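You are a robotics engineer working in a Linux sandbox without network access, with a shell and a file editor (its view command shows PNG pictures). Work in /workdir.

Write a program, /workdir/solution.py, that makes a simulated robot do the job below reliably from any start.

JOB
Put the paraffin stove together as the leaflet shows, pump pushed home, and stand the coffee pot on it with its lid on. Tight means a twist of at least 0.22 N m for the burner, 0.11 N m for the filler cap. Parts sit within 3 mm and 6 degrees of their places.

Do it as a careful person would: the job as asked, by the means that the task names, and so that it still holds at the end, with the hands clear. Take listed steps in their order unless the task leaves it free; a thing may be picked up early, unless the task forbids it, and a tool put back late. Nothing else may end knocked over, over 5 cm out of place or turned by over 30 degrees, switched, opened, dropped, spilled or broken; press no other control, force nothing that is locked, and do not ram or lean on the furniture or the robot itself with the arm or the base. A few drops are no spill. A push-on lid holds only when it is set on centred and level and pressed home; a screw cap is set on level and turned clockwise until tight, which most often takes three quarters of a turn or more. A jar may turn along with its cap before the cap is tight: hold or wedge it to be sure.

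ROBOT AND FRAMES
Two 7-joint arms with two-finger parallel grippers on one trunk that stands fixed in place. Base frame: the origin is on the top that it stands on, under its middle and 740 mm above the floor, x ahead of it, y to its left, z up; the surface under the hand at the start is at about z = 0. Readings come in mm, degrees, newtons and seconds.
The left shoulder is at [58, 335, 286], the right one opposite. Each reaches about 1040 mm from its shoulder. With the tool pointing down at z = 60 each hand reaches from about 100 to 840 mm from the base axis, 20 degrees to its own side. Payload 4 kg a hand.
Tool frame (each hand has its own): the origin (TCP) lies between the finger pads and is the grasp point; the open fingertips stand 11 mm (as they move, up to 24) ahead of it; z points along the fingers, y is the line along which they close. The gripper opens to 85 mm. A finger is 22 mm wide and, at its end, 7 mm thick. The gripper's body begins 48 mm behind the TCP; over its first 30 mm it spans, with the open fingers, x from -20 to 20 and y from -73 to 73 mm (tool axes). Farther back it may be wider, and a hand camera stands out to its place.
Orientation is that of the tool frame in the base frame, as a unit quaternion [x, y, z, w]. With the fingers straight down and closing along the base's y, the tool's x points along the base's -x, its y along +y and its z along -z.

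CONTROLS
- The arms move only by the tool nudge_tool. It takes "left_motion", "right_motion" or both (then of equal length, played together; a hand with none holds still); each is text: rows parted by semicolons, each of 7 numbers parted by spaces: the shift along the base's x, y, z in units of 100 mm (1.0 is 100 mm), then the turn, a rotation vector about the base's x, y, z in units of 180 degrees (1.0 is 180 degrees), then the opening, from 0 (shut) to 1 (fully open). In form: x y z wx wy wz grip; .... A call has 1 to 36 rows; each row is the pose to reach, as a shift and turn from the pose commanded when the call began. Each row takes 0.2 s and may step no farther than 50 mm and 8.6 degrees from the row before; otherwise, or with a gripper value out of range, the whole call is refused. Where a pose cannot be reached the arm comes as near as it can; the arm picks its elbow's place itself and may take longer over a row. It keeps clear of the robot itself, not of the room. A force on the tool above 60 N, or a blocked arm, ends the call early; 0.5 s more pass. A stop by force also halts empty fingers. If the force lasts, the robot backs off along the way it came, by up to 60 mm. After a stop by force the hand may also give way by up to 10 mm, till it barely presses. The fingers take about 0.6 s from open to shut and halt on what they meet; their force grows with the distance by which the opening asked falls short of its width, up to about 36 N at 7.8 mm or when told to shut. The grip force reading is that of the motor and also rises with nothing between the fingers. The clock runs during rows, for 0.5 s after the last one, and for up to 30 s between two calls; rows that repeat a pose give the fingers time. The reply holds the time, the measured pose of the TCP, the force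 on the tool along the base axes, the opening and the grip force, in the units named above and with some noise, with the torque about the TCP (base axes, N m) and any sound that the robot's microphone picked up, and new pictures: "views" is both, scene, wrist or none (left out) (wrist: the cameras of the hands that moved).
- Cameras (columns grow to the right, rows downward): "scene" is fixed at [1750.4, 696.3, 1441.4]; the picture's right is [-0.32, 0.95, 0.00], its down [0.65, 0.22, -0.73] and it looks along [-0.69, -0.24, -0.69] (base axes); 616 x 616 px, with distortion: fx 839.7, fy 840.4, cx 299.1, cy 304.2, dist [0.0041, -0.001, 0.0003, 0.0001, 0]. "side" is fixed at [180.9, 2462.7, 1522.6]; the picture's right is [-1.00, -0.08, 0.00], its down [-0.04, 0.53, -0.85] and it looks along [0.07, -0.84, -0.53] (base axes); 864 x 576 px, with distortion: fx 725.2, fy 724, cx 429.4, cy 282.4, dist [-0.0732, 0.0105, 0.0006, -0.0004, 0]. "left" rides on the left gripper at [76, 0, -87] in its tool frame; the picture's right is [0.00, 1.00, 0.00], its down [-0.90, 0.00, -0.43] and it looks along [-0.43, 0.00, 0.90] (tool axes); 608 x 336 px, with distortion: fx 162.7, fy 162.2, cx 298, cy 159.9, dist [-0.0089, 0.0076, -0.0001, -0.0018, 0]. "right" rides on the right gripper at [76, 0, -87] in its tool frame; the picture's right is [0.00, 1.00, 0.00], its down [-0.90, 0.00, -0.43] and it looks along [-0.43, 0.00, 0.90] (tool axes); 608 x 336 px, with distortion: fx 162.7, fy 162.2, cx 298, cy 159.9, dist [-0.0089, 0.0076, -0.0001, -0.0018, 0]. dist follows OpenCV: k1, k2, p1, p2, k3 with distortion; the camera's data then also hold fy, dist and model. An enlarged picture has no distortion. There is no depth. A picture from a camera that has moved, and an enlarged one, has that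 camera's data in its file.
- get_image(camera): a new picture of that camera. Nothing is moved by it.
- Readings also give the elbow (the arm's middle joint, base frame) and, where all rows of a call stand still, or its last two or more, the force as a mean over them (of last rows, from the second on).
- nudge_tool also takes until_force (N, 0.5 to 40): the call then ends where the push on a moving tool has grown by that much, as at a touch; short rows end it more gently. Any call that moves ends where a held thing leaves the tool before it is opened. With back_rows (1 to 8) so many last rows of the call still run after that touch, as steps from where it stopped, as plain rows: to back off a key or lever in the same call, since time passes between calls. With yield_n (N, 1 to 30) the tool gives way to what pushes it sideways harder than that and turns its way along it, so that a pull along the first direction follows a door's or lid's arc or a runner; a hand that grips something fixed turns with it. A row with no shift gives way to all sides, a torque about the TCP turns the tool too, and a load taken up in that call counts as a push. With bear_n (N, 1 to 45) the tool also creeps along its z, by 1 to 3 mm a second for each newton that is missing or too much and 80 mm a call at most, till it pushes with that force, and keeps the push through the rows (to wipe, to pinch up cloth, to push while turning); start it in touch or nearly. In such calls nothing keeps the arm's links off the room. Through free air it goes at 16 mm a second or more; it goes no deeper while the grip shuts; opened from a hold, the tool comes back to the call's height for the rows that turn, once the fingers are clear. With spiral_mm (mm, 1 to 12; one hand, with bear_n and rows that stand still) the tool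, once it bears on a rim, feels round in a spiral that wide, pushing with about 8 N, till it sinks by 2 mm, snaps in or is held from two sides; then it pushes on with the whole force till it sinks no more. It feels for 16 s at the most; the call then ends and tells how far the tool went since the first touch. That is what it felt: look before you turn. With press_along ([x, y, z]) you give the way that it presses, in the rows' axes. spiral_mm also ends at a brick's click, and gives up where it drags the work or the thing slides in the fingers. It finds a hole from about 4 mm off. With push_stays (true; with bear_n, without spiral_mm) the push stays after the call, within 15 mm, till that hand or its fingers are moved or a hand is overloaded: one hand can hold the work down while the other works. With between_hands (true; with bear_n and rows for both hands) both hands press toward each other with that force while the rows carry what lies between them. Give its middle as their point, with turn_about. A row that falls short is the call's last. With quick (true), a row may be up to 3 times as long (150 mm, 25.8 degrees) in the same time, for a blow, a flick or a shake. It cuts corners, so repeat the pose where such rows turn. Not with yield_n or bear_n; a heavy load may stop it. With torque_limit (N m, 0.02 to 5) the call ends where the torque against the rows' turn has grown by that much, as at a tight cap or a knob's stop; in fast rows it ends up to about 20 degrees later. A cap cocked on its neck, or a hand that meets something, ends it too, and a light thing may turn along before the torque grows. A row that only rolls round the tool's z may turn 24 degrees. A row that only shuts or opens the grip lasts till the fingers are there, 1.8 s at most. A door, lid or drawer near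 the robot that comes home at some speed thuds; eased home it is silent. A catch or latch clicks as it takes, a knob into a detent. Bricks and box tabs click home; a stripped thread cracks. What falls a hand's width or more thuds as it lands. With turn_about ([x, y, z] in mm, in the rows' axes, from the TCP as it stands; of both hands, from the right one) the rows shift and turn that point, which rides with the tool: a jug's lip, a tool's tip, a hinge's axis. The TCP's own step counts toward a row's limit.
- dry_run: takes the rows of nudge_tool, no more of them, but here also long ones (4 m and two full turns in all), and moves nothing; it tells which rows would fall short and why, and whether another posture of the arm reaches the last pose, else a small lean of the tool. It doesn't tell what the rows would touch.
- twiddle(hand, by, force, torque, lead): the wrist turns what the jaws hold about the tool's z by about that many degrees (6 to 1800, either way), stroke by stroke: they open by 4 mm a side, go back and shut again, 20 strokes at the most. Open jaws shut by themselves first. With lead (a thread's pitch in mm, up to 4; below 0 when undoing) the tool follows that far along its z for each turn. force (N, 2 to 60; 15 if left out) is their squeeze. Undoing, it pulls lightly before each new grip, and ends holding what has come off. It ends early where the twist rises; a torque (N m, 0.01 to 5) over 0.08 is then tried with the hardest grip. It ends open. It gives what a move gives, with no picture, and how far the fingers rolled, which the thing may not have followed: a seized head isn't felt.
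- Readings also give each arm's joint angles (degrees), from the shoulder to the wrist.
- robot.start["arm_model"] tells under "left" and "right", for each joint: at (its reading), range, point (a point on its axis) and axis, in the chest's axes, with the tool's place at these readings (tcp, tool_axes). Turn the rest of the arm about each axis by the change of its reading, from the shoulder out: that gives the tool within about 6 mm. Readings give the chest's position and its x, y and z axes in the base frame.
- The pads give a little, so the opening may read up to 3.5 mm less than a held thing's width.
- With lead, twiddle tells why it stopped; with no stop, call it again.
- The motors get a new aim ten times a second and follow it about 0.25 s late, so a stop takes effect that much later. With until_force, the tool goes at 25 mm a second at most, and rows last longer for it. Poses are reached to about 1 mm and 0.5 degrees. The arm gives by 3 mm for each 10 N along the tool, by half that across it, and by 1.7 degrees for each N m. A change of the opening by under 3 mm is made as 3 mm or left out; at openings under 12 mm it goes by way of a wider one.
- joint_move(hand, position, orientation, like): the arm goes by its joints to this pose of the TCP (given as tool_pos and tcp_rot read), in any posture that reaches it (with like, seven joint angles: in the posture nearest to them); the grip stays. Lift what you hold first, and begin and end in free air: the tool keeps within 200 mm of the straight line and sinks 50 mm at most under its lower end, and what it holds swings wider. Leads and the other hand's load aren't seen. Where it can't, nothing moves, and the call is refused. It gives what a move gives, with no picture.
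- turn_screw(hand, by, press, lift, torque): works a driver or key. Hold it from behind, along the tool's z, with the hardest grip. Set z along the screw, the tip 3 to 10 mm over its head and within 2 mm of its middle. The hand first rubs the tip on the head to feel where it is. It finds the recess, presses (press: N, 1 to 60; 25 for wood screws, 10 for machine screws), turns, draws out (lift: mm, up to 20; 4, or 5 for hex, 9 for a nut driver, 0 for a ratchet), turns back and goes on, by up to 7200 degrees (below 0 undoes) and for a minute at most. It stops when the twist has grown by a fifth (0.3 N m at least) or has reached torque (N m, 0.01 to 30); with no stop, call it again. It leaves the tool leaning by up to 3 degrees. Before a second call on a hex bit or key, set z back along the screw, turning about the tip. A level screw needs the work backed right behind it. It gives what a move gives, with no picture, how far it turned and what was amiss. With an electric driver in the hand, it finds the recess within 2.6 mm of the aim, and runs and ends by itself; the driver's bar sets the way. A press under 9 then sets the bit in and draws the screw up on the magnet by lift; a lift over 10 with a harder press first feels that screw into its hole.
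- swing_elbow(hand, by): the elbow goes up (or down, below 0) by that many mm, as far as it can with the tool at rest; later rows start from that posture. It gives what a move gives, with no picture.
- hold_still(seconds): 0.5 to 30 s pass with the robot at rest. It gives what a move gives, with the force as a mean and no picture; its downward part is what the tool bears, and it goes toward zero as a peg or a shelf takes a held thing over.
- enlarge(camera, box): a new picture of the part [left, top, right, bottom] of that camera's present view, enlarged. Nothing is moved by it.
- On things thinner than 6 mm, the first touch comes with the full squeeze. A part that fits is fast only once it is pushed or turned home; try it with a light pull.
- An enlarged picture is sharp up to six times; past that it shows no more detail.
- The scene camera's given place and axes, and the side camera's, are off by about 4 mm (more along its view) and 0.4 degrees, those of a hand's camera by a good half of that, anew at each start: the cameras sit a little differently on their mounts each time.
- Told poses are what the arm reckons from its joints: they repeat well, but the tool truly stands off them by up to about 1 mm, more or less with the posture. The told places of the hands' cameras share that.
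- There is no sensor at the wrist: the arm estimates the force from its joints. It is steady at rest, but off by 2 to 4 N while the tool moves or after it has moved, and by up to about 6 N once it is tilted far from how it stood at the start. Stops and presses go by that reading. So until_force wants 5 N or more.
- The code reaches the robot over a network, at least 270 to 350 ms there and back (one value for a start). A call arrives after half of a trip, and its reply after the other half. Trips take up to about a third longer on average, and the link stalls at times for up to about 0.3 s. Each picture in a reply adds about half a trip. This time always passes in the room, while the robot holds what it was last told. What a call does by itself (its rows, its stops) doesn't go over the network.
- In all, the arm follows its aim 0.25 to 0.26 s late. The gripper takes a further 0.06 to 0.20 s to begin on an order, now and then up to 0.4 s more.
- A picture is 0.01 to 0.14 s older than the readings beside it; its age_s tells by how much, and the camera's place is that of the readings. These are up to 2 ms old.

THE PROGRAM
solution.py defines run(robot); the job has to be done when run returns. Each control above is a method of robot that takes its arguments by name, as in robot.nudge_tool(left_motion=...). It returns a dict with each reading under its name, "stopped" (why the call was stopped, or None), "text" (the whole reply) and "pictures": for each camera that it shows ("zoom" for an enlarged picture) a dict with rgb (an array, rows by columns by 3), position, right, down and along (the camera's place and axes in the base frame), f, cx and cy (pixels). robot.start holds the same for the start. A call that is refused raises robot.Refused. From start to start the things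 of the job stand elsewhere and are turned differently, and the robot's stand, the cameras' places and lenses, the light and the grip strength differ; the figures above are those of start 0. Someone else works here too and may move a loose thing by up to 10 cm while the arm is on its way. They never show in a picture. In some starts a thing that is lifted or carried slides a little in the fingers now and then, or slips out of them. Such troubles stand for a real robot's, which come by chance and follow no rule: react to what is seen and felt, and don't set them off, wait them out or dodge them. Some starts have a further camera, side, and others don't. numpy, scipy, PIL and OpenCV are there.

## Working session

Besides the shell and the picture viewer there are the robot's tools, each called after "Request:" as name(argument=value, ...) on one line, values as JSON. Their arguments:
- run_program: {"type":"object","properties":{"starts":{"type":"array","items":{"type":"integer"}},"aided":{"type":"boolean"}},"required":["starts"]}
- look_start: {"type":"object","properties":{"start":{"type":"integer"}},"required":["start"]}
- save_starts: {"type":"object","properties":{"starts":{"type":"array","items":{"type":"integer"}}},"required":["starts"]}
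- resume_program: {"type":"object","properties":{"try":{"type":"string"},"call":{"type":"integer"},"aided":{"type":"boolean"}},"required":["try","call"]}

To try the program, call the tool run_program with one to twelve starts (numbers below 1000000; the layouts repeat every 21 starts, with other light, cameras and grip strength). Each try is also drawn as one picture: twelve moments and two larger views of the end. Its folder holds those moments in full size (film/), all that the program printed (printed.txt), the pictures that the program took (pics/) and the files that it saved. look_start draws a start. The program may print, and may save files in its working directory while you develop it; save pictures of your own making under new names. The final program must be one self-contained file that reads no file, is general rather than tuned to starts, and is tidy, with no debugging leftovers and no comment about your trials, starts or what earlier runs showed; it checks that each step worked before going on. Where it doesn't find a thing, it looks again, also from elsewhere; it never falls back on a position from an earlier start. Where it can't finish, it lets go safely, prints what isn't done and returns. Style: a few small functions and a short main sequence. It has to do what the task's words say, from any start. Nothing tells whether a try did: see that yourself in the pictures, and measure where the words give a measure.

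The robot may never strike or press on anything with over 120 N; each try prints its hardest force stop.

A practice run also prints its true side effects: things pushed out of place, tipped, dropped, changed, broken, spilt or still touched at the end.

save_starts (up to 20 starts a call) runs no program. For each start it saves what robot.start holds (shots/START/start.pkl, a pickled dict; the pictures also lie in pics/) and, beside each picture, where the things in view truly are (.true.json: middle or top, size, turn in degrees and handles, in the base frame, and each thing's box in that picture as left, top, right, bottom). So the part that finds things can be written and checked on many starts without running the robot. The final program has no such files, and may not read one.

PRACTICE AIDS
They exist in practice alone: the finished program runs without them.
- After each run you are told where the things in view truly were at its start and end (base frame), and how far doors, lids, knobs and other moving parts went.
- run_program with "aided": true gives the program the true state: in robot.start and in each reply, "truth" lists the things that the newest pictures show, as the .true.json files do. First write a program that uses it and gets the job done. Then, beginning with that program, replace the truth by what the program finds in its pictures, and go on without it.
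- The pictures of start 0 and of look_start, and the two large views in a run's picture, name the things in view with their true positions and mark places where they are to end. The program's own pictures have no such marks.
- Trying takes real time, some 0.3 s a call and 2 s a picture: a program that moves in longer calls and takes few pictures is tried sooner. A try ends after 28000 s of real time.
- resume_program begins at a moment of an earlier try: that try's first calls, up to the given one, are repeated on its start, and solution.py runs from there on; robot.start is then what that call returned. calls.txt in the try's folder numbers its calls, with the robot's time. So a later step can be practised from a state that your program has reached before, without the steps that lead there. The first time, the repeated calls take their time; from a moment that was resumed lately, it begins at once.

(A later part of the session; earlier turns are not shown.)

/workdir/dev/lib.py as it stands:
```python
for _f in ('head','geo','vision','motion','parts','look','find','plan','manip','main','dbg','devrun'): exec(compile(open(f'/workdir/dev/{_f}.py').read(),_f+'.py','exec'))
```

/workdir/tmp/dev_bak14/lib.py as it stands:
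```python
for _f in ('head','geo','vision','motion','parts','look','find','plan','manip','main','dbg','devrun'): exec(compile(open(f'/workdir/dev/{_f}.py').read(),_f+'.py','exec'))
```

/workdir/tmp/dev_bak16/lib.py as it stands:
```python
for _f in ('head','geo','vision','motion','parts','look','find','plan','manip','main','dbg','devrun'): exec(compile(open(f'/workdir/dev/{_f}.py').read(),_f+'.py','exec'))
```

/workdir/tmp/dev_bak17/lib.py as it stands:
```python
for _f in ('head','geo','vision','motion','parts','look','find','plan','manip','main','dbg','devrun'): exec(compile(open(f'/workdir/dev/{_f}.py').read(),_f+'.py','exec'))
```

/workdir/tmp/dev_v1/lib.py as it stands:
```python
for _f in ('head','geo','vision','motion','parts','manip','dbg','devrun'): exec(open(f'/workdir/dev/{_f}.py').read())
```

```bash
cd /workdir; sed -n '1400,1420p;1560,1790p' runs/040_start352/log.txt | grep -v enlarge | cut -c1-190 | grep -v "^#[0-9]* t=.*joint_move" | head -130
```

```text
>>>> DROP leg from [433. 453. 244.] tilt 20.0
#893 t=2485.7 nudge_tool  L p=[385.8, 445.7, 314.9] F=[1.4, -0.7, 2.0] T=[0.31, 0.14, 0.14] w=17.9 g=0.1 heard: thud, thud
#0 T stove leg 401 440 44 95 -25
#894 t=2488.1 hold_still {'seconds': 1.5} 
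#0 T stove leg 404 439 43 90 4
#895 t=2489.4 nudge_tool  L p=[385.8, 445.7, 314.9] F=[1.3, -0.6, 1.8] T=[0.31, 0.12, 0.13] w=0.0 g=20.9 
!!!! FAILED the leg slipped out of the fingers
   located leg 0.11 [454.75 447.99   4.82] ypr [165.56  36.34 -12.62] moved [-16.43  15.23 -11.94] ypr [-8.68 19.31 -1.74] [0.06 0.11 0.1  0.1 ]
   located leg 0.55 [486.48 452.    16.97] ypr [-122.65   89.4    47.3 ] moved [-0.02 -0.    0.  ] ypr [-0.01  0.01 -0.  ] [0.55 0.55 0.55 0.51]
   located leg 0.55 [486.48 452.    16.97] ypr [-122.47   89.4    47.48] moved [0. 0. 0.] ypr [ 0. -0. -0.] [0.55 0.55 0.55 0.51]
###### leg
plan leg left 39.1 grasp 97 first 14.0 over
#902 t=2539.7 nudge_tool  L p=[427.5, 433.1, 285.0] F=[1.5, 0.0, 1.3] T=[0.1, -0.05, -0.12] w=85.1 g=0.0 
#987 t=2746.6 nudge_tool  L p=[408.7, -129.0, 250.9] F=[1.9, 1.1, 0.1] T=[0.08, 0.14, -0.15] w=17.9 g=0.1 
   located tank 0.43 [ 504.69 -105.23    0.67] ypr [14.9 -0.  -0. ] moved [-0.01 -0.14  0.06] ypr [ 0.05 -0.   -0.  ] [0.43 0.43 0.43 0.42]
   located leg 0.69 [ 416.04 -128.86   20.05] ypr [-164.93   -1.09    0.04] moved [ 0.66  0.25 -0.56] ypr [ 0.21 -1.09  0.04] [0.69 0.69 0.55 0.54]
== leg off 0.9 (limit 2.5) z -1.1 mm 1.1 deg [ 0.65  0.04 -0.63] ypr [ 0.17 -1.09  0.04] world [ 0.8  0.3 -1.1] base [ 504.69 -105.23    0.67] ypr [14.9 -0.  -0. ]
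###### leg
plan leg right 29.4 grasp 16 first 6.0 [405.85 100.     4.54] ypr [  0. -71.   0.]
#995 t=2765.9 nudge_tool  R p=[441.1, -222.0, 198.8] F=[-1.7, -0.2, -0.2] T=[0.07, -0.34, -0.39] w=84.8 g=0.0 
#0 T stove tank 489 -15 55 3 131
#0 T pump plunger 421 71 28 103 0
#0 T spirit cup 486 -11 99 3 0
#0 T small burner cap 485 -9 149 3 0
#0 T large burner cap 485 -8 154 4 0
#0 T stove leg 420 -22 103 3 -166
#0 T stove leg 506 50 102 3 71
#0 T filler cap 537 1 91 3 0
#0 T burner 485 -10 124 3 0
#997 joint_move REFUSED it found no way there; nothing moved
   refused [ 35.  48.  -0.  67.  -3.  78. -25.] [ 84.  63.   0.  33. -45.  82. -90.]
#0 T stove tank 491 25 52 0 131
#0 T pump plunger 422 108 32 99 0
#0 T spirit cup 489 27 97 0 0
#0 T small burner cap 490 27 147 0 0
#0 T large burner cap 489 27 151 0 0
#0 T stove leg 426 15 102 1 -169
#0 T stove leg 511 88 102 1 71
#0 T filler cap 540 39 87 0 0
#0 T burner 490 27 122 0 0
#0 T stove leaflet 671 -36 133 0 0
#999 joint_move REFUSED it found no way there; nothing moved
   refused [ 60.  55.  -0.  50. -24.  80. -57.] [ 84.  63.   0.  33. -45.  82. -90.]
#1001 joint_move REFUSED it found no way there; nothing moved
   refused [ 72.  59.  -0.  41. -35.  81. -74.] [ 84.  63.   0.  33. -45.  82. -90.]
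#1003 joint_move REFUSED it found no way there; nothing moved
   refused [ 78.  61.  -0.  37. -40.  82. -82.] [ 84.  63.   0.  33. -45.  82. -90.]
!!!! FAILED the right hand found no clear way
#1004 t=2780.1 nudge_tool  R p=[350.8, 311.1, 260.5] F=[2.2, -0.2, -2.3] T=[0.11, 0.01, 0.13] w=84.8 g=0.0 
###### leg
plan leg right 35.4 grasp 8 first 9.0 [405.85 100.     4.54] ypr [  0. -71.   0.]
#1006 joint_move REFUSED it found no way there; nothing moved
   refused [ 83.  61.   0.  31. -42.  86.   3.] [ 84.  63.   0.  33. -45.  82.  90.]
#1008 joint_move REFUSED it found no way there; nothing moved
   refused [ 84.  62.   0.  32. -44.  84.  47.] [ 84.  63.   0.  33. -45.  82.  90.]
#1010 joint_move REFUSED it found no way there; nothing moved
   refused [ 84.  63.   0.  32. -45.  83.  68.] [ 84.  63.   0.  33. -45.  82.  90.]
#1012 joint_move REFUSED it found no way there; nothing moved
   refused [ 84.  63.   0.  32. -45.  83.  79.] [ 84.  63.   0.  33. -45.  82.  90.]
!!!! FAILED the right hand found no clear way
#1013 t=2798.8 nudge_tool  R p=[349.0, 349.2, 229.3] F=[2.0, 0.1, 0.5] T=[0.07, 0.19, 0.09] w=84.8 g=0.1 right hand out of reach, approached as far as the arm can: row 1 (row 1: the arm woul
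###### leg
plan leg right 35.4 grasp 16 first 12.0 [405.85 100.     4.54] ypr [  0. -71.   0.]
#1014 joint_move REFUSED it found no way there; nothing moved
   refused [ 84.  63.  -2.  33. -43.  82.  78.] [ 84.  63.   0.  33. -45.  82. -90.]
#1016 joint_move REFUSED it found no way there; nothing moved
   refused [ 84.  63.  -1.  33. -44.  82.  -6.] [ 84.  63.   0.  33. -45.  82. -90.]
#1017 joint_move REFUSED it found no way there; nothing moved
   refused [ 84.  63.  -1.  33. -44.  82.  -6.] [ 84.  63.  -0.  33. -45.  82. -48.]
#1019 joint_move REFUSED it found no way there; nothing moved
   refused [ 84.  63.  -1.  33. -44.  82. -27.] [ 84.  63.  -0.  33. -45.  82. -48.]
!!!! FAILED the right hand found no clear way
#1020 t=2812.0 nudge_tool  R p=[348.9, 350.6, 228.8] F=[0.3, -0.4, -0.2] T=[-0.07, 0.0, 0.16] w=84.8 g=0.2 right hand out of reach, approached as far as the arm can: row 1 (row 1: the arm wo
###### leg
plan leg right 41.4 grasp 8 first 15.0 [405.85 100.     4.54] ypr [  0. -71.   0.]
#1021 joint_move REFUSED it found no way there; nothing moved
   refused [ 84.  63.  -0.  32. -45.  82. -27.] [ 84.  63.   0.  33. -45.  82.  90.]
#1023 joint_move REFUSED it found no way there; nothing moved
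   refused [ 84.  63.  -0.  33. -45.  82.  32.] [ 84.  63.   0.  33. -45.  82.  90.]
#1024 joint_move REFUSED it found no way there; nothing moved
   refused [ 84.  63.  -0.  33. -45.  82.  32.] [ 84.  63.  -0.  33. -45.  82.  61.]
#1026 joint_move REFUSED it found no way there; nothing moved
   refused [ 84.  63.  -0.  33. -45.  82.  46.] [ 84.  63.  -0.  33. -45.  82.  61.]
!!!! FAILED the right hand found no clear way
#1027 t=2823.8 nudge_tool  R p=[348.9, 351.4, 228.4] F=[0.7, 0.0, -0.9] T=[-0.02, -0.05, 0.29] w=84.8 g=0.1 right hand out of reach, approached as far as the arm can: row 1 (row 1: the arm w
###### leg
plan leg left 40.6 grasp 144 first 15.3 over
#1031 t=2865.0 nudge_tool  L p=[223.5, 612.7, 594.6] F=[3.1, -0.4, 1.1] T=[0.03, 0.43, -0.02] w=85.1 g=0.1 
#0 T stove leg 427 14 101 2 -170
!!!! FAILED the left hand was stopped on its way
#1037 t=2877.5 nudge_tool  L p=[408.0, 193.4, 157.7] F=[0.1, -0.6, 2.0] T=[-0.1, -0.17, -0.28] w=85.1 g=0.0 the left wrist leant on something, up to 12 N
#0 T stove tank 490 23 52 0 132
#0 T pump plunger 419 105 32 99 0
#0 T spirit cup 488 25 97 0 0
#0 T small burner cap 489 25 147 0 0
#0 T large burner cap 488 25 151 0 0
#0 T stove leg 426 11 102 1 -168
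#0 T stove leg 508 86 102 1 72
#0 T filler cap 539 38 87 0 0
#0 T burner 488 25 122 0 0
###### leg
plan leg left 40.9 grasp 109 first 15.6 over
   located leg 0.67 [397.85 355.59  16.91] ypr [178.45  -2.66  -0.62] moved [ 0.21 -3.7  -1.1 ] ypr [-1.1   0.34 -0.68] [0.67 0.68 0.68 0.64]
#1043 t=2920.0 nudge_tool  L p=[404.5, 437.8, 118.8] F=[-1.2, -1.0, 3.3] T=[0.54, -0.08, 0.09] w=24.0 g=0.0 
#1044 t=2921.1 nudge_tool  L p=[403.8, 413.8, 109.5] F=[1.0, -2.9, 3.0] T=[0.76, 0.17, -0.06] w=24.0 g=0.1 
   located leg 0.63 [398.16 356.75  17.03] ypr [172.42  -2.66  -0.36] moved [-0.27 -1.17  0.12] ypr [-6.02  0.05 -0.02] [0.59 0.63 0.63 0.59]
#1046 t=2923.1 nudge_tool  L p=[410.6, 414.6, 109.9] F=[-0.3, -1.7, 2.7] T=[0.43, 0.11, 0.1] w=24.0 g=0.1 
   located leg 0.73 [398.98 359.04  16.9 ] ypr [171.38  -2.58  -1.27] moved [-0.52 -2.38 -0.12] ypr [-1.04  0.09 -0.96] [0.73 0.74 0.74 0.73]
#1048 t=2924.9 nudge_tool  L p=[411.9, 415.4, 111.0] F=[-0.3, -2.5, 2.0] T=[0.47, 0.06, -0.05] w=24.0 g=0.0 
#1049 t=2927.6 nudge_tool {'until_force': 12} L p=[405.2, 376.2, 96.8] F=[0.5, -1.3, 2.1] T=[0.37, 0.14, -0.02] w=24.0 g=0.0 
#1050 t=2929.1 nudge_tool  L p=[405.2, 376.1, 96.9] F=[0.0, -1.2, 2.7] T=[0.39, 0.05, -0.02] w=9.9 g=25.9 
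#0 T stove leg 427 351 99 3 -179
#1051 t=2931.3 nudge_tool  L p=[404.8, 376.1, 157.0] F=[1.7, -1.2, 1.3] T=[0.37, 0.03, -0.14] w=9.9 g=25.9 
#0 T stove leg 426 351 159 3 -179
meeting 28.0 25.4 [454.16 127.84 267.38] ypr [135.  15. -45.]
#0 T stove leg 453 223 225 24 161
#0 T stove leg 417 79 329 45 142
#1054 t=2942.7 nudge_tool  R p=[223.4, -613.7, 593.9] F=[0.6, 0.1, -0.2] T=[-0.06, -0.02, 0.12] w=17.6 g=0.0 
#0 T stove leg 418 79 329 45 142
   located leg 0.43 [453.55 126.56 269.55] ypr [136.81  16.84 -45.  ] moved [-1.26 -1.    1.9 ] ypr [ 2.31 -0.01 -0.55] [0.43 0.35 0.35 0.36]
#1060 t=2953.2 nudge_tool  R p=[333.2, 38.8, 413.6] F=[0.8, -1.1, 0.2] T=[0.03, 0.14, 0.13] w=17.6 g=0.1 
#1061 t=2955.9 nudge_tool {'until_force': 12} R p=[353.5, 60.2, 382.6] F=[1.3, -0.5, 0.6] T=[-0.01, 0.1, 0.14] w=17.6 g=0.1 
#1062 t=2957.2 nudge_tool  R p=[353.2, 59.7, 381.9] F=[-0.2, -2.9, 0.2] T=[-0.08, 0.11, 0.02] w=3.8 g=23.5 
#0 T stove leg 418 78 328 46 137
#1063 t=2958.8 nudge_tool  L p=[410.7, 110.4, 335.5] F=[1.1, -0.5, 0.8] T=[0.24, 0.21, -0.04] w=24.0 g=0.1 
#0 T stove leg 418 80 330 47 137
#1064 t=2960.7 nudge_tool  L p=[421.8, 145.2, 395.4] F=[0.6, -1.0, 1.5] T=[0.29, 0.08, -0.27] w=24.0 g=0.1 
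#0 T stove leg 420 79 329 47 137
#0 T stove leg 426 11 102 1 -168
#0 T stove leg 508 86 102 1 72
```

```bash
cd /workdir; cat dev/look.py; cat dev/e14.py
```

```text
# ---------------------------------------------------------------- keeping track of things

SEEN, FOUND, SURE = 0.28, 0.34, 0.45
STANDING, LYING, FREE = (3, 3, 0.5, 0, 0, 3), (2, 2, 1, 2, 2, 3), (3, 3, 3, 4, 4, 4)
HELD, HELD_FLAT = (4, 1, 3, 1, 5, 1), (4, 0, 3, 0, 5, 0)


def among_things(cell, thing, views):
    """The views, with the other things as what may hide this one."""
    views = [copy(view) for view in views]
    for view in views:
        others = [t for t in cell.things if t is not thing and not t.lost]
        others = [t for t in others if view.within(view.project(t.corners), -30).any()]
        view.blockers = view.blockers + [(t.shape, t.pose) for t in others]
    return views


def right_way_round(thing, fit, views, spread, about):
    """The fit or that of the thing turned over, whichever these views and the earlier ones speak for."""
    over = refine(thing.shape, fit[0] @ thing.shape.flip, views, spread, 3, about)
    back = refine(thing.shape, over[0] @ thing.shape.flip, views, spread, 3, about)
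    fit = back if back[1] > fit[1] + 0.02 else fit
    lead = thing.lead + evidence(thing.shape, fit[0], views) - evidence(thing.shape, over[0], views)
    log("   evidence", fit[0][2, 2].round(1), round(evidence(thing.shape, fit[0], views)), round(evidence(thing.shape, over[0], views)), round(lead))  # dev
    thing.lead = min(abs(lead), 8)
    return over if lead < 0 else fit


def locate(cell, thing, views, guess, moves, spread, about):
    """Fits the thing to the views, from the guess and from the best of its moves, which lie about 2 mm apart.
    The moves and the spread are in the axes of the pose "about". Gives its score, or 0 if it isn't seen."""
    views = among_things(cell, thing, views)
    starts = [guess] + search(thing.shape, about @ moves @ inv(about) @ guess, views, 2, 3)
    fits = [refine(thing.shape, pose, views, spread, 3, about) for pose in starts]
    pose, score = max(fits, key=lambda fit: fit[1] + 0.02 * (fit is fits[0]))
    if thing.dropped and thing.kind in (*CAPS, "ring") and all(hand.held is not thing for hand in cell.hands):
        pose, score = right_way_round(thing, (pose, score), views, spread, about)
    log(f"   located {thing.kind} {score:.2f} {show(pose)} moved {show(inv(thing.pose) @ pose)}", np.round([f[1] for f in fits], 2))  # dev
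    keep(thing.kind, views, [(thing.shape, pose)])  # dev
    if score < SEEN:
        return 0
    thing.pose = pose
    return score


def recheck(cell, thing, views):
    """Finds a thing close to where it stood. Gives whether it is there."""
    upright = tilt(thing.pose) < 1
    turnable = not (upright and thing.shape.symmetric)
    spread = np.multiply(STANDING if upright else LYING, [1, 1, 1, 1, 1, turnable])
    guess = shift(z=thing.level - thing.pose[2, 3]) @ thing.pose
    moves = product(grid(14, 14), turns(Z, 12 * turnable, 2))
    score = locate(cell, thing, views, guess, moves, spread, frame(thing.middle))
    thing.pose = thing.shape.grounded(thing.pose)
    return score > 0


def look_in_hand(hand, views):
    """Finds how the held thing has slid and turned between the pads; the first view is the hand's own.
    Gives whether it is seen."""
    thing, tool, before = hand.held, views[0].pose @ inv(hand.camera @ hand.mount), hand.held.pose
    guess, spread = (tool @ hand.as_taken, HELD_FLAT) if thing.kind == "leg" and hand.width < 6 else (before, HELD)
    moves = product(grid(x=14, z=14), turns(Y, 24, 1.5 if thing.kind in IN_HOLDERS else 4))
    score = locate(hand.cell, thing, views, guess, moves, spread, tool)
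    if score < FOUND:
        moves = product(grid(18, 4, 30), product(turns(X, 12, 4), turns(Y, 32, 4)))
        score = locate(hand.cell, thing, views, thing.pose, moves, FREE, tool)
    hand.in_hand = inv(hand.pose) @ thing.pose
    if max(apart(inv(hand.pose) @ before @ inv(hand.in_hand), np.eye(4))) > 10:
        raise Failed(f"the {thing.kind} has slid in the fingers")
    return score > 0


def calibrate(hand, lookouts):
    """Finds how the camera truly sits on the hand, from views of the tank from near and far."""
    cell, tank, views = hand.cell, hand.cell.the("tank"), []
    hand.other.park()
    for slant in (35, 35, 35, 10):
        if hand.go_see(tank.middle, 290, slant, views, [tank]):
            views.append(hand.zoom(tank.corners))
    far = [view for some in lookouts for view in some if view.mount is hand.mount and view.clear(tank.corners).any()]
    both, fits = among_things(cell, tank, views + far), []
    for start in grid(4, 4, step=4):
        hand.mount[:] = start
        pose, = search(tank.shape, tank.pose @ product(grid(14, 14), turns(Z, 3, 1.5)), views or far, 8, 1)
        for reach in (8, 4, 2):
            pose, score = refine(tank.shape, pose, both, (3, 3, 0, 0, 0, 2), reach, mount=hand.mount, play=3)
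        fits.append((score, pose, hand.mount.copy()))
    score, tank.pose, hand.mount[:] = max(fits, key=lambda fit: fit[0])
    log("   fits", np.round([f[0] for f in fits], 2))  # dev
    log("   mount", show(hand.mount), "tank", show(tank.pose), round(score, 2), len(both))  # dev
    keep("cal", views[:4], [(tank.shape, tank.pose)])  # dev


def watch(hand, thing, base, point, busy=None):
    """Views of the thing from this hand and, from the side, from the other. With both, the base is found anew and
    each camera's view is brought into line with it."""
    cell, other, points = hand.cell, hand.other, np.vstack([thing.corners, point])
    across = unit(np.cross(Z, hand.pose[:3, 1]))
    if other.duty != "watching" and not other.go_see(point, 260, 55, (), [thing, base], across, busy):
        return [hand.zoom(points)]
    other.duty = "watching"
    pairs = [[h.zoom(points), h.zoom(base.corners)] for h in (hand, other)]
    if not recheck(cell, base, sum(pairs, [])):
        raise base.missed()
    for pair in pairs:
        pair[0].mount = pair[1].mount = pair[0].mount.copy()
        for reach, play in ((5, 0.5), (2, 0.2)):
            refine(base.shape, base.pose, among_things(cell, base, pair), np.zeros(6), reach,
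                   mount=pair[0].mount, play=play)
    return [pair[0] for pair in pairs]
# experiment: the whole job, with parts let fall on purpose to practise the recoveries
ARMED, RNG = {}, [None]
_swing, _run = Hand.swing, run
def drop(hand):
    thing = hand.held; ARMED.pop(thing.kind); rng = RNG[0]
    a = rng.uniform(0, 2 * np.pi); about = frame(thing.middle)
    for f in (1, 0.6, 0.3):
        goal = about @ turn((np.cos(a), np.sin(a), 0), f * rng.uniform(10, 55)) @ inv(about) @ hand.aim
        q = hand.inverse(goal[None])
        if np.isfinite(hand.strain(q)[0]) and np.abs(q[0] - hand.posture).max() < 70 and hand.clearance(q, hand.cell.obstacles(extra=hand.other.body_points()), load=True)[0] > 15:
            hand.move(goal); break
    log('>>>> DROP', thing.kind, 'from', thing.middle.round(), 'tilt', tilt(thing.pose).round())
    hand.held = None; hand.set_grip(min(FULL, hand.opening + 14)); hand.cell.call('hold_still', seconds=1.5); hand.set_grip(0)
    raise thing.fell(hand.cell.obstacles(thing))
def swing(hand, start, goal, splits=3):
    if hand.held and hand.held.kind in ARMED:
        f = ARMED[hand.held.kind]
        if f > 0: _swing(hand, start, start + f * (goal - start))
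        drop(hand)
    return _swing(hand, start, goal, splits)
Hand.swing = swing
def run(robot):
    rng = RNG[0] = np.random.default_rng(int(abs(sum(robot.start['right_tool_pos'])) * 10))
    kinds = ['filler cap', 'spirit cup', 'burner', 'small cap', 'large cap', 'leg', 'ring', 'lid', 'pump']
    p = np.array([3, 3, 2, 3, 2, 3, 1.5, 2, 1]);
    for kind in rng.choice(kinds, 4, replace=False, p=p / p.sum()):
        ARMED[str(kind)] = rng.uniform(0.3, 1) * (rng.uniform() < 0.5)
    print('armed', {k: round(v, 1) for k, v in ARMED.items()})
    _run(robot)
```

```bash
cd /workdir; grep -n "^#9[89][0-9] \|^#100[0-4] " runs/040_start352/log.txt | grep -v enlarge | cut -c1-260; grep -n "^99[3-9]\b\|^ *99[3-9]\b" runs/040_start352/calls.txt | cut -c1-400
```

```text
1549:#983 t=2736.5 nudge_tool  L p=[417.6, -127.1, 223.2] F=[-0.5, 0.3, 2.3] T=[0.25, 0.03, -0.03] w=3.8 g=22.5 
1551:#984 t=2742.1 nudge_tool {'until_force': 9} L p=[417.9, -127.4, 182.8] F=[-1.0, 1.1, 9.9] T=[0.44, 0.25, -0.12] w=3.8 g=22.0 
1555:#985 t=2743.2 nudge_tool  L p=[420.3, -126.9, 183.0] F=[-1.9, -0.7, 2.9] T=[0.31, 0.09, -0.13] w=3.8 g=22.8 
1558:#986 t=2744.7 nudge_tool  L p=[421.6, -126.6, 182.1] F=[1.1, -0.7, 1.1] T=[0.13, 0.18, -0.17] w=17.9 g=0.1 
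1560:#987 t=2746.6 nudge_tool  L p=[408.7, -129.0, 250.9] F=[1.9, 1.1, 0.1] T=[0.08, 0.14, -0.15] w=17.9 g=0.1 
1570:#992 t=2758.7 joint_move  L p=[566.9, 198.5, 387.9] F=[2.1, -1.5, 1.4] T=[0.27, 0.2, -0.06] w=17.9 g=0.0 q=[18, 23, -1, 64, 8, 85, 70] 
1571:#993 t=2761.4 joint_move  L p=[463.0, 502.2, 505.1] F=[1.8, -0.2, 1.2] T=[0.19, 0.2, -0.21] w=17.9 g=0.1 q=[-20, 9, 2, 62, 3, 95, 35] 
1572:#994 t=2764.3 joint_move  L p=[222.7, 612.7, 594.6] F=[2.1, 0.1, 0.7] T=[0.15, 0.23, -0.15] w=17.9 g=0.2 q=[-55, -5, 4, 60, 0, 105, 0] 
1573:#995 t=2765.9 nudge_tool  R p=[441.1, -222.0, 198.8] F=[-1.7, -0.2, -0.2] T=[0.07, -0.34, -0.39] w=84.8 g=0.0 
1574:#996 t=2770.5 joint_move  R p=[494.6, -41.2, 144.8] F=[-3.5, -10.1, 19.5] T=[0.87, 1.05, 0.52] w=85.8 g=1.2 q=[33, 48, -3, 66, 4, 81, 26] 
1584:#997 joint_move REFUSED it found no way there; nothing moved
1586:#998 t=2773.7 joint_move  R p=[481.7, 147.9, 158.4] F=[1.6, -2.0, -1.6] T=[0.2, 0.01, 0.21] w=84.8 g=0.1 q=[60, 55, 0, 50, 24, 80, 57] 
1597:#999 joint_move REFUSED it found no way there; nothing moved
1599:#1000 t=2776.0 joint_move  R p=[432.7, 253.3, 188.0] F=[-0.1, -0.4, 0.3] T=[0.14, -0.2, 0.29] w=84.8 g=0.0 q=[72, 60, 0, 41, 35, 82, 74] 
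1600:#1001 joint_move REFUSED it found no way there; nothing moved
1602:#1002 t=2777.8 joint_move  R p=[395.2, 304.6, 206.9] F=[2.1, -0.3, -0.2] T=[0.08, 0.2, 0.27] w=84.8 g=0.1 q=[78, 61, 0, 37, 40, 82, 82] 
1603:#1003 joint_move REFUSED it found no way there; nothing moved
1606:#1004 t=2780.1 nudge_tool  R p=[350.8, 311.1, 260.5] F=[2.2, -0.2, -2.3] T=[0.11, 0.01, 0.13] w=84.8 g=0.0 
993:993 2765.9 s nudge_tool
994:994 2770.5 s joint_move
995:995 2773.7 s joint_move
996:996 2776.0 s joint_move
997:997 2777.8 s joint_move
998:998 2780.1 s nudge_tool
999:999 2789.0 s joint_move
```

```bash
cd /workdir; n=$(grep -n ">>>> DROP leg" runs/040_start345/log.txt | cut -d: -f1); sed -n "$((n-8)),$((n+110))p" runs/040_start345/log.txt | grep -v "enlarge\|joint_move" | cut -c1-170 | head -70; grep "located leg stand" runs/040_start345/log.txt | tail -1
```

```text
#0 T stove leg 315 173 99 3 -91
#598 t=1662.4 nudge_tool  L p=[314.7, 154.2, 242.3] F=[0.3, -0.4, -1.0] T=[0.09, 0.12, -0.04] w=4.0 g=35.7 
#0 T stove leg 316 173 159 3 -91
#0 T leg stand 365 166 23 0 0
#0 T stove leg 319 172 265 3 -91
#600 t=1666.8 nudge_tool  L p=[353.4, 188.9, 340.8] F=[0.8, 0.1, 0.4] T=[-0.16, 0.02, -0.05] w=4.0 g=35.3 
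#0 T stove leg 319 173 264 37 -84
>>>> DROP leg from [318. 173. 264.] tilt 37.0
#601 t=1668.3 nudge_tool  L p=[353.1, 189.1, 340.9] F=[0.9, 0.0, 1.2] T=[-0.17, 0.06, -0.03] w=18.0 g=0.1 heard: thud
#0 T stove leg 414 170 99 3 -89
#0 T stove leg 365 169 99 3 -89
#0 T stove leg 326 179 10 90 -8
#0 T leg stand 365 164 23 0 0
#602 t=1670.7 hold_still {'seconds': 1.5} 
#0 T stove leg 326 179 9 90 -8
#603 t=1671.9 nudge_tool  L p=[353.1, 189.1, 340.8] F=[0.9, 0.1, 1.1] T=[-0.16, 0.07, -0.02] w=0.0 g=30.8 
!!!! FAILED the leg slipped out of the fingers
   located leg 0.17 [288.08 118.48   9.55] ypr [-86.75 -15.05 -15.3 ] moved [-7.4   3.46 -3.9 ] ypr [ 2.89 11.03 10.48] [0.1  0.17 0.17 0.16]
   located leg 0.43 [403.02 126.16   3.57] ypr [25.62  0.86 -2.95] moved [-0.77  0.5   0.38] ypr [-0.09  0.36  0.22] [0.43 0.4  0.38 0.44]
   located leg 0.44 [403.23 126.41   8.38] ypr [25.61  0.72 -3.  ] moved [ 0.1  -0.06  0.25] ypr [-0.01 -0.04 -0.03] [0.44 0.43 0.44 0.39]
#614 t=1733.2 nudge_tool  L p=[386.8, 330.6, 593.9] F=[-1.0, -0.3, -0.2] T=[-0.06, -0.22, 0.03] w=85.2 g=0.1 
#616 t=1737.9 nudge_tool  R p=[261.0, 113.4, 499.7] F=[1.5, 0.5, -3.2] T=[-0.02, -0.2, 0.11] w=84.9 g=0.1 
detect leg
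   votes [0.44 0.2  0.16 0.16]
   located leg 0.22 [212.55 453.48  20.9 ] ypr [-90.01 -83.33 -89.92] moved [ 9.86  2.64 21.37] ypr [ -1.01 -18.8    0.4 ] [0.08 0.22 0.22 0.15]
   located leg 0.34 [199.75 459.39   3.1 ] ypr [90.02 64.74 89.98] moved [0.32 0.1  1.35] ypr [ 1.02 -0.13  0.06] [0.34 0.31 0.3  0.3 ]
   located leg 0.24 [415.94 398.13   8.62] ypr [94.22 85.66 95.29] moved [-7.79 -0.57 -2.63] ypr [ 1.04  3.82 -0.04] [0.24 0.26 0.2  0.2 ]
   located leg 0.29 [609.3  454.02  10.44] ypr [ 87.72  67.07 -92.14] moved [-0.1  -0.06 -0.32] ypr [ 2.44 -0.09 -0.01] [0.29 0.29 0.29 0.31]
   located leg 0.27 [589.43 455.36   7.74] ypr [ 83.93  72.87 -94.92] moved [0.01 0.01 0.07] ypr [0.11 0.04 0.02] [0.27 0.27 0.27 0.27]
   located leg stand 0.54 [364.76 166.     0.03] ypr [-91.32   0.01  -0.  ] moved [ 3.99 -1.06  0.  ] ypr [0.06 0.   0.  ] [0.54 0.54 0.54 0.54]
```

```bash
cd /workdir; n=$(grep -n ">>>> DROP leg" runs/040_start339/log.txt | cut -d: -f1); sed -n "$((n-8)),\$p" runs/040_start339/log.txt | grep -v "enlarge\|joint_move\|nudge_tool" | cut -c1-170 | head -70; cat tmp/rp.py
```

```text
   located leg 0.73 [76.15 85.24 18.3 ] ypr [-38.12  -2.97   0.09] moved [1.42 0.29 0.6 ] ypr [ 0.46 -0.24  0.07] [0.73 0.57 0.73 0.65]
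#0 T stove leg 52 104 159 3 -38
#0 T stove leg 52 104 158 17 -37
>>>> DROP leg from [ 52. 104. 158.] tilt 17.0
#0 T stove leg 115 183 99 3 -37
#0 T stove leg 85 144 99 3 -37
#0 T stove leg 32 88 14 90 -5
#0 T leg stand 89 139 23 0 0
#771 t=2237.7 hold_still {'seconds': 1.5} 
!!!! FAILED the leg slipped out of the fingers
   located leg 0.16 [59.82 45.47 43.78] ypr [-45.28 -18.35 -33.37] moved [  6.72 -27.32  17.08] ypr [-10.22  -6.9  -20.78] [0.07 0.16 0.15 0.15]
   located leg 0.58 [50.55  4.24 13.2 ] ypr [ -4.78  -1.09 -89.87] moved [ 0.   -0.02  0.  ] ypr [-0.06 -0.   -0.  ] [0.58 0.58 0.58 0.58]
   located leg 0.58 [50.55  4.24 13.2 ] ypr [ -4.78  -1.09 -89.87] moved [0. 0. 0.] ypr [-0.01 -0.    0.  ] [0.58 0.58 0.58 0.58]
###### leg
plan leg left inf grasp 0 first inf None
!!!! FAILED neither hand can take the leg to its place
   located leg 0.49 [49.49  5.47 12.95] ypr [ -4.71   0.2  -90.13] moved [-1.17  0.23  1.13] ypr [ 1.29 -0.07 -0.26] [0.49 0.49 0.5  0.5 ]
   located leg 0.50 [49.51  5.49 13.02] ypr [ -4.7    0.17 -90.17] moved [ 0.02 -0.09  0.07] ypr [-0.12 -0.02 -0.06] [0.5  0.5  0.5  0.48]
   located leg 0.50 [49.51  5.49 13.02] ypr [ -4.7    0.16 -90.17] moved [ 0.01 -0.04  0.05] ypr [-0.11 -0.01 -0.03] [0.5  0.5  0.5  0.48]
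detect leg
   votes [0.43 0.36 0.36 0.33]
   refused [ 76. -13.   1.  71.  18.  81. -57.] [ 77. -38.   0.  42.  15. 110. -61.]
   located leg 0.03 [ 93.34 294.25  -1.57] ypr [ 15.68 -67.54  -2.37] moved [-3.   -0.08 -0.57] ypr [ 1.62  1.   -0.13] [0.03 0.05 0.05 0.05]
   located leg 0.30 [ 22.5  278.16 167.88] ypr [ -63.78    8.3  -179.76] moved [-1.55  0.01 -0.68] ypr [-0.05  0.73  0.01] [0.3  0.27 0.27 0.25]
   located leg 0.01 [-165.87   46.31   -0.01] ypr [ 98.73  87.66 -69.92] moved [ 0.46  0.02 -0.46] ypr [ 0.22 -0.14 -0.13] [0.01 0.01 0.01 0.01]
   located leg 0.43 [-403.61   85.37   19.94] ypr [149.72  53.19 101.73] moved [-0.93 -0.02  0.06] ypr [ 0.07  1.11 -0.02] [0.43 0.42 0.41 0.41]
   located leg 0.01 [-137.55   41.54    1.32] ypr [ 81.18  86.85 -87.56] moved [ 0.78 -1.06 -0.3 ] ypr [-0.71 -0.66 -0.24] [0.01 0.01 0.01 0.01]
   located leg 0.49 [-411.67   87.36    5.19] ypr [134.24  34.44  89.4 ] moved [ 0.76 -0.08 -0.01] ypr [ 0.13 -0.36 -0.04] [0.49 0.42 0.45 0.44]
   located leg 0.51 [-312.28  202.99   -4.52] ypr [134.06  41.46 -90.76] moved [15.18 -0.44 -1.35] ypr [-0.2   0.43  0.03] [0.48 0.51 0.51 0.51]
###### leg
plan leg left inf grasp 0 first inf None
!!!! FAILED neither hand can take the leg to its place
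   refused [-131.   47.    0.   59.  -22.  101.  -40.] [-131.   49.    0.   63.  -22.   95.  -37.]
   refused [-131.   48.    0.   61.  -22.   98.  -39.] [-131.   49.    0.   63.  -22.   95.  -37.]
   refused [-131.   49.    0.   62.  -22.   97.  -38.] [-131.   49.    0.   63.  -22.   95.  -37.]
   refused [-131.   49.    0.   62.  -22.   96.  -38.] [-131.   49.    0.   63.  -22.   95.  -37.]
   located leg 0.32 [-414.17   88.57    0.73] ypr [135.22  54.66  90.18] moved [ 4.67 -2.19 -0.97] ypr [-20.21   0.77  -0.06] [0.32 0.32 0.3  0.3 ]
   located leg 0.34 [-421.04   79.03   13.41] ypr [136.22  74.98  91.17] moved [ 0.16 -0.02 -0.03] ypr [-0.67 -0.13 -0.02] [0.31 0.3  0.3  0.34]
detect leg
   votes [0.36 0.36 0.24 0.17]
   located leg 0.01 [-138.95   41.16    1.51] ypr [ 89.19  88.24 -79.58] moved [ 0.13 -0.43 -0.06] ypr [ 0.77  0.04 -0.19] [0.01 0.01 0.01 0.01]
   located leg 0.15 [-256.43   76.84  107.74] ypr [-129.93   -4.8   130.78] moved [0.55 1.52 0.2 ] ypr [-0.06 -0.02  0.59] [0.15 0.1  0.1  0.09]
   located leg 0.01 [-294.84   71.5     2.51] ypr [78.58 49.16 89.69] moved [ 0.36 -0.22 -0.08] ypr [-0.36 -0.38 -0.12] [0.01 0.01 0.01 0.01]
   located leg 0.01 [-162.88   46.63    0.07] ypr [124.15  87.2  -45.07] moved [-0.6  -1.02  0.35] ypr [ 0.46 -0.08 -0.61] [0.01 0.03 0.03 0.02]
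   located leg 0.59 [-295.52  216.46   -1.97] ypr [134.99  41.56 -90.05] moved [12.07 -0.03 -7.8 ] ypr [-0.53  2.83 -0.01] [0.55 0.57 0.59 0.59]
   located leg 0.01 [-131.79   37.77    1.15] ypr [ 77.6    1.3  -90.02] moved [-0.35  0.77  0.37] ypr [ 1.53  0.33 -0.01] [0.01 0.01 0.01 0.01]
   located leg 0.01 [-128.94  -50.37   -1.22] ypr [-20.74 -65.1   29.45] moved [-0.34 -0.47 -0.37] ypr [ 1.27  0.52 -0.26] [0.01 0.01 0.01 0.01]
   located leg 0.41 [-370.36 -111.31    9.82] ypr [-134.96   23.78  -89.87] moved [-0.14 -0.09 -0.1 ] ypr [-2.99  0.09 -0.16] [0.41 0.42 0.4  0.41]
   located leg 0.32 [-235.97 -248.64    6.81] ypr [-135.19   40.58   89.93] moved [ 0.03 -0.01 -0.03] ypr [-0.01 -0.    0.  ] [0.32 0.31 0.32 0.31]
###### leg
plan leg right 46.7 grasp 196 first 20.8 over
   located leg 0.26 [-383.94 -114.07    8.58] ypr [-135.27   24.42  -89.34] moved [11.06 -3.54 -7.65] ypr [0.64 0.29 0.65] [0.15 0.26 0.22 0.26]
!!!! FAILED the leg is not where it was
   located leg 0.24 [-382.84 -111.24    5.28] ypr [-135.04   21.59  -90.07] moved [ 9.85  0.6  -8.88] ypr [-2.19  0.07 -0.18] [0.18 0.24 0.24 0.2 ]
   located leg 0.33 [-376.85 -116.38   -7.6 ] ypr [-133.83   71.68  -88.82] moved [15.14 -0.45 -0.27] ypr [-0.51 -0.09 -0.02] [0.21 0.33 0.33 0.3 ]
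detect leg
   votes [0.36 0.35 0.35 0.34]
   refused [-93. -17.   0.  41.  -7.  66.  35.] [-122.  -12.    0.   60.   -2.   19.  -28.]
   refused [-122.  -12.    0.   60.   -2.   19.  -28.] [-152.   -6.    0.   78.    2.  -28.  -92.]
   located leg 0.01 [-169.67   47.31    2.19] ypr [ 82.26  87.48 -86.49] moved [-0.31 -0.11  0.23] ypr [-0.03  0.09 -0.2 ] [0.01 0.01 0.01 0.01]
   located leg 0.43 [-390.85  115.24    5.33] ypr [132.81  62.29  88.25] moved [17.74  2.83  7.89] ypr [-2.82 -4.51  0.9 ] [0.39 0.37 0.43 0.35]
   located leg 0.01 [-139.53   41.13    7.65] ypr [  22.57   84.91 -146.05] moved [-1.33 -0.34  0.4 ] ypr [-0.49  0.68 -0.19] [0.01 0.01 0.01 0.01]
   located leg 0.22 [-267.86   88.32   88.86] ypr [  58.75   11.78 -128.49] moved [15.24  2.29 16.58] ypr [ 0.37 -0.63  0.8 ] [0.19 0.22 0.22 0.17]
   located leg 0.01 [-118.65   37.81    3.1 ] ypr [  51.65   88.18 -117.77] moved [-0.24 -1.03 -0.84] ypr [ 0.74 -0.09 -0.91] [0.01 0.01 0.01 0.01]
   located leg 0.31 [-250.93   69.1   103.58] ypr [-124.72   -8.6   127.31] moved [ 0.06 -0.03 -0.25] ypr [ 0.13 -0.03 -0.02] [0.31 0.32 0.31 0.32]
###### leg
plan leg left inf grasp 0 first inf None
!!!! FAILED neither hand can take the leg to its place
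   refused [-93. -17.   0.  41.  -7.  66.  35.] [-122.  -12.    0.   60.   -2.   19.  -28.]
   refused [-122.  -12.    0.   60.   -2.   19.  -28.] [-152.   -6.    0.   78.    2.  -28.  -92.]
exec(open('/workdir/dev/lib.py').read())
import re
LOG=open('/dev/null','w')
def keep(*a): pass
def nums(s): return [float(x) for x in s.split()]
def P(a,b): return frame(nums(a),Rot.from_euler('ZYX',nums(b),degrees=True).as_matrix())
class C:
    hands=[]
    def the(s,k): return next(t for t in s.things if t.kind==k)
class Run:
    def __init__(s,run):
        s.d=f'/workdir/runs/{run}'; s.fits=[]
        with open(s.d+'/fits.pkl','rb') as f:
            while True:
                try: s.fits.append(pickle.load(f))
                except EOFError: break
        fs=sorted(glob.glob(s.d+'/pics/*_zoom.json'),key=lambda f:int(os.path.basename(f).split('_')[0]))
        J=[json.load(open(f)) for f in fs]; s.files=[f[:-5] for f in fs]; s.key=np.array([[*j['position'],j['f'],j['cx'],j['cy']] for j in J])
        s.lines=open(s.d+'/log.txt').read().split('\n')
        # fit number of every line
        n=0; s.nof=[]; s.picof={}; k=0
        for l in s.lines:
            if ' enlarge ' in l: k+=1
            if l.startswith(('   located','   mount')): n+=1; s.picof[n]=k
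            s.nof.append(n)
        s.mounts=[P(a,b) for a,b in re.findall(r'mount \[([^\]]*)\] ypr \[([^\]]*)\]','\n'.join(s.lines))]
        shape=SHAPES['tank']; legs=[P(*re.search(r'deg \[([^\]]*)\] ypr \[([^\]]*)\]',l).groups()) for i,l in enumerate(s.lines) if l.startswith('== leg') and 'FAILED' not in s.lines[i+1]]
        s.legs=legs
        for i,st in enumerate(STEPS[:9]):
            shape=shape.joined(SHAPES[st.kind],st.seat@legs[i-6] if st.kind=='leg' else st.seat)
        s.stove=shape
    def views(s,n):
        f=s.fits[n-1]; out=[]
        for v in f['views']:
            d=np.abs(s.key-[*v['told'][:3,3],v['f'],*v['centre']]).max(1)+1e-4*np.abs(np.arange(len(s.key))-s.picof[n])
            view=View(loadpic(s.files[d.argmin()]),v['mount'].copy())
            view.blockers=[(Shape(p,step=500),T) for p,T in v['blockers'] if len(p) in (4,5) and (abs(T-np.eye(4)).max()<1e-9 or len(p)==5 and len(p[0])==16)]
            out.append(view)
        return out
    def sits(s,kinds=('ring','pot')):
        for i,l in enumerate(s.lines):
            if l.startswith('== ') and l.split()[1] in kinds:
                yield l.split()[1],s.nof[i],np.array(nums(re.search(r'world \[([^\]]*)\]',l).group(1)))
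END={221:((310.1,3.8),(310,3),(310,3)),223:((555.7,-10.6),(555,-13),(555,-11)),224:((218.9,79.4),(220,77),(218,78)),226:((439.7,-180.4),(439,-179),(440,-179)),
     229:((314.2,0.9),(313,2),(314,1)),231:((402.2,164.3),(403,163),(401,163)),232:((278.8,77.4),(279,78),(279,78)),235:((417.8,-40.2),(418,-40),(418,-39)),239:((160.9,81.1),(161,80),(161,81))}
```

```bash
cd /workdir; cat tmp/w.py | head -30; n=$(grep -n ">>>> DROP leg" runs/040_start345/log.txt | cut -d: -f1); sed -n "$n,\$p" runs/040_start345/log.txt | grep -v "enlarge\|joint_move\|nudge_tool" | cut -c1-150 | sed -n '20,60p'; head -$n runs/040_start345/log.txt | grep -c enlarge
```

```text
import sys
exec(open('/workdir/dev/lib.py').read())
run,pt=sys.argv[1],np.array(sys.argv[2].split(','),float); lo,hi=int(sys.argv[3]),int(sys.argv[4])
ims=[]
for f in sorted(glob.glob(f'/workdir/runs/{run}/pics/*_zoom.json')):
    n=int(os.path.basename(f).split('_')[0])
    if not lo<=n<=hi: continue
    v=View(loadpic(f[:-5]),np.eye(4)); p=v.project(pt[None])[0]; d=apply(inv(v.pose),pt)[2]
    if v.within(p,0) and d>0:
        r=int(90*v.f/d); M=np.float32([[1,0,r-p[0]],[0,1,r-p[1]]]); im=cv2.resize(cv2.warpAffine(v.rgb[:,:,::-1],M,(2*r,2*r)),(260,260),interpolation=cv2.INTER_CUBIC)
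        cv2.putText(im,f'{n} {v.f/d:.2f}',(3,14),0,.5,(0,255,255)); ims.append(im)
sheet(ims,'/workdir/tmp/m.png',1600)
   located leg 0.25 [360.24 461.96   3.26] ypr [-89.89  18.21  89.93] moved [-0.1   0.01 -0.34] ypr [-4.55  0.01 -0.01] [0.25 0.25 0.25 0.25]
   located leg 0.28 [396.02 481.78 -10.31] ypr [-89.86  33.86  90.14] moved [  1.99 -10.89   3.25] ypr [-16.92   0.9    3.16] [0.13 0.28 0.28 0.28]
detect leg
   votes [0.42 0.35 0.35 0.31]
   located leg 0.08 [-89.62 252.15   4.1 ] ypr [79.69 88.22 67.02] moved [ 1.24 -0.72  0.37] ypr [ 0.9  -1.21 -0.64] [0.08 0.05 0.05 0.04]
   located leg 0.23 [ 31.7 239.2 156.1] ypr [168.73 -12.11 161.36] moved [-0.55 -0.01 -0.  ] ypr [-1.16  0.3   0.13] [0.23 0.21 0.22 0.2 ]
   located leg 0.07 [-55.72 253.88  -1.43] ypr [ -4.5   85.52 -18.98] moved [ 6.23 -3.64 14.11] ypr [-1.39 -4.26 -0.9 ] [0.04 0.05 0.04 0.07]
   refused [141.  41.   0.  44. -51.  64. 127.] [129.  63.   0.  54. -40.  87. 125.]
   refused [135.  52.   0.  49. -46.  75. 126.] [129.  63.   0.  54. -40.  87. 125.]
   refused [132.  57.   0.  52. -43.  81. 126.] [129.  63.   0.  54. -40.  87. 125.]
   refused [131.  60.   0.  53. -42.  84. 126.] [129.  63.   0.  54. -40.  87. 125.]
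   refused [131.  60.  -1.  53. -41.  84. 125.] [130.  54.  -1.  67. -45.  76.  34.]
   refused [131.  60.  -1.  53. -41.  84. 125.] [130.  57.  -1.  60. -43.  80.  80.]
   refused [131.  58.  -1.  56. -42.  82. 103.] [130.  57.  -1.  60. -43.  80.  80.]
   refused [131.  58.  -1.  56. -42.  82. 103.] [131.  58.  -1.  58. -42.  81.  91.]
   located leg 0.07 [-80.35 253.62   2.88] ypr [-166.8   -69.87   -0.8 ] moved [3.39 2.54 0.64] ypr [ 1.18 -1.91  1.18] [0.07 0.05 0.08 0.05]
   located leg 0.32 [ 13.14 298.68 165.28] ypr [-66.59  -1.26 179.99] moved [-0.32  0.14  0.46] ypr [-0.11  0.16  0.08] [0.32 0.23 0.25 0.24]
   located leg 0.33 [ 16.55 300.26 162.42] ypr [-66.23  -1.37 179.96] moved [-0.91 -4.46  0.55] ypr [-13.4   -0.16   0.13] [0.23 0.17 0.32 0.33]
   refused [-84.   7.   0.  42.  66.  96. -14.] [-125.   13.    0.   34.   99.   92.  -21.]
   refused [-104.   10.    0.   38.   82.   94.  -17.] [-125.   13.    0.   34.   99.   92.  -21.]
   refused [-104.   10.    0.   38.   82.   94.  -17.] [-115.   12.    0.   36.   91.   93.  -19.]
   refused [-110.   11.    0.   37.   87.   94.  -18.] [-115.   12.    0.   36.   91.   93.  -19.]
   refused [-148.   39.    0.   52.  100.   75.  -79.] [-130.   59.    0.   79.   68.   61. -131.]
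   refused [-139.   49.    0.   65.   84.   68. -105.] [-130.   59.    0.   79.   68.   61. -131.]
   refused [-134.   54.    0.   72.   76.   65. -118.] [-130.   59.    0.   79.   68.   61. -131.]
   refused [-132.   57.    0.   75.   72.   63. -125.] [-130.   59.    0.   79.   68.   61. -131.]
   refused [-129.   30.   -1.   99.   60.   51. -110.] [-128.   49.   -1.   73.   58.   66.  -22.]
   refused [-128.   40.   -1.   86.   59.   59.  -66.] [-128.   49.   -1.   73.   58.   66.  -22.]
   refused [-128.   45.   -1.   79.   58.   62.  -44.] [-128.   49.   -1.   73.   58.   66.  -22.]
   refused [-128.   45.   -1.   79.   58.   62.  -44.] [-128.   47.   -1.   76.   58.   64.  -33.]
   refused [-128.   45.   -2.   79.   59.   63.  -44.] [-128.   54.    0.  104.  100.   59.   24.]
   refused [-128.   45.   -2.   79.   59.   63.  -44.] [-128.   50.   -1.   91.   80.   61.  -10.]
   refused [-128.   45.   -2.   79.   59.   63.  -44.] [-128.   47.   -1.   85.   69.   62.  -27.]
   refused [-128.   46.   -1.   82.   64.   62.  -35.] [-128.   47.   -1.   85.   69.   62.  -27.]
   refused [-130.   73.    3.   44.   52.   81. -117.] [-129.   64.    1.   74.   76.   70.  -46.]
   refused [-130.   68.    2.   59.   64.   75.  -81.] [-129.   64.    1.   74.   76.   70.  -46.]
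   refused [-130.   68.    2.   59.   64.   75.  -81.] [-129.   66.    2.   67.   70.   73.  -64.]
   refused [-129.   67.    2.   63.   67.   74.  -73.] [-129.   66.    2.   67.   70.   73.  -64.]
   located leg 0.26 [  81.24 -438.49    0.27] ypr [-94.67  -2.24  82.19] moved [-28.45  -7.25 -10.34] ypr [-2.41 15.7  -9.64] [0.09 0.25 0.26 0.25]
   located leg 0.35 [-132.26 -450.12   24.37] ypr [108.96 -49.6   75.25] moved [-0.1  -0.01 -0.07] ypr [0.77 0.29 0.04] [0.35 0.33 0.37 0.32]
   located leg 0.47 [-152.24 -459.78   11.98] ypr [104.71 -50.83  78.56] moved [-12.64   0.13  -2.82] ypr [-0.82 -1.81  0.  ] [0.38 0.47 0.31 0.45]
177
```

```bash
cd /workdir; ls runs/040_start345/pics | sed -n '1,3p'; python3 tmp/w.py 040_start345 340,175,10 176 200; echo done
```

```text
000_left.json
000_left.png
000_right.json
doneTraceback (most recent call last):
  File "/workdir/tmp/w.py", line 12, in <module>
    sheet(ims,'/workdir/tmp/m.png',1600)
    ~~~~~^^^^^^^^^^^^^^^^^^^^^^^^^^^^^^^
  File "dbg.py", line 25, in sheet
  File "dbg.py", line 25, in <genexpr>
ValueError: max() iterable argument is empty
```

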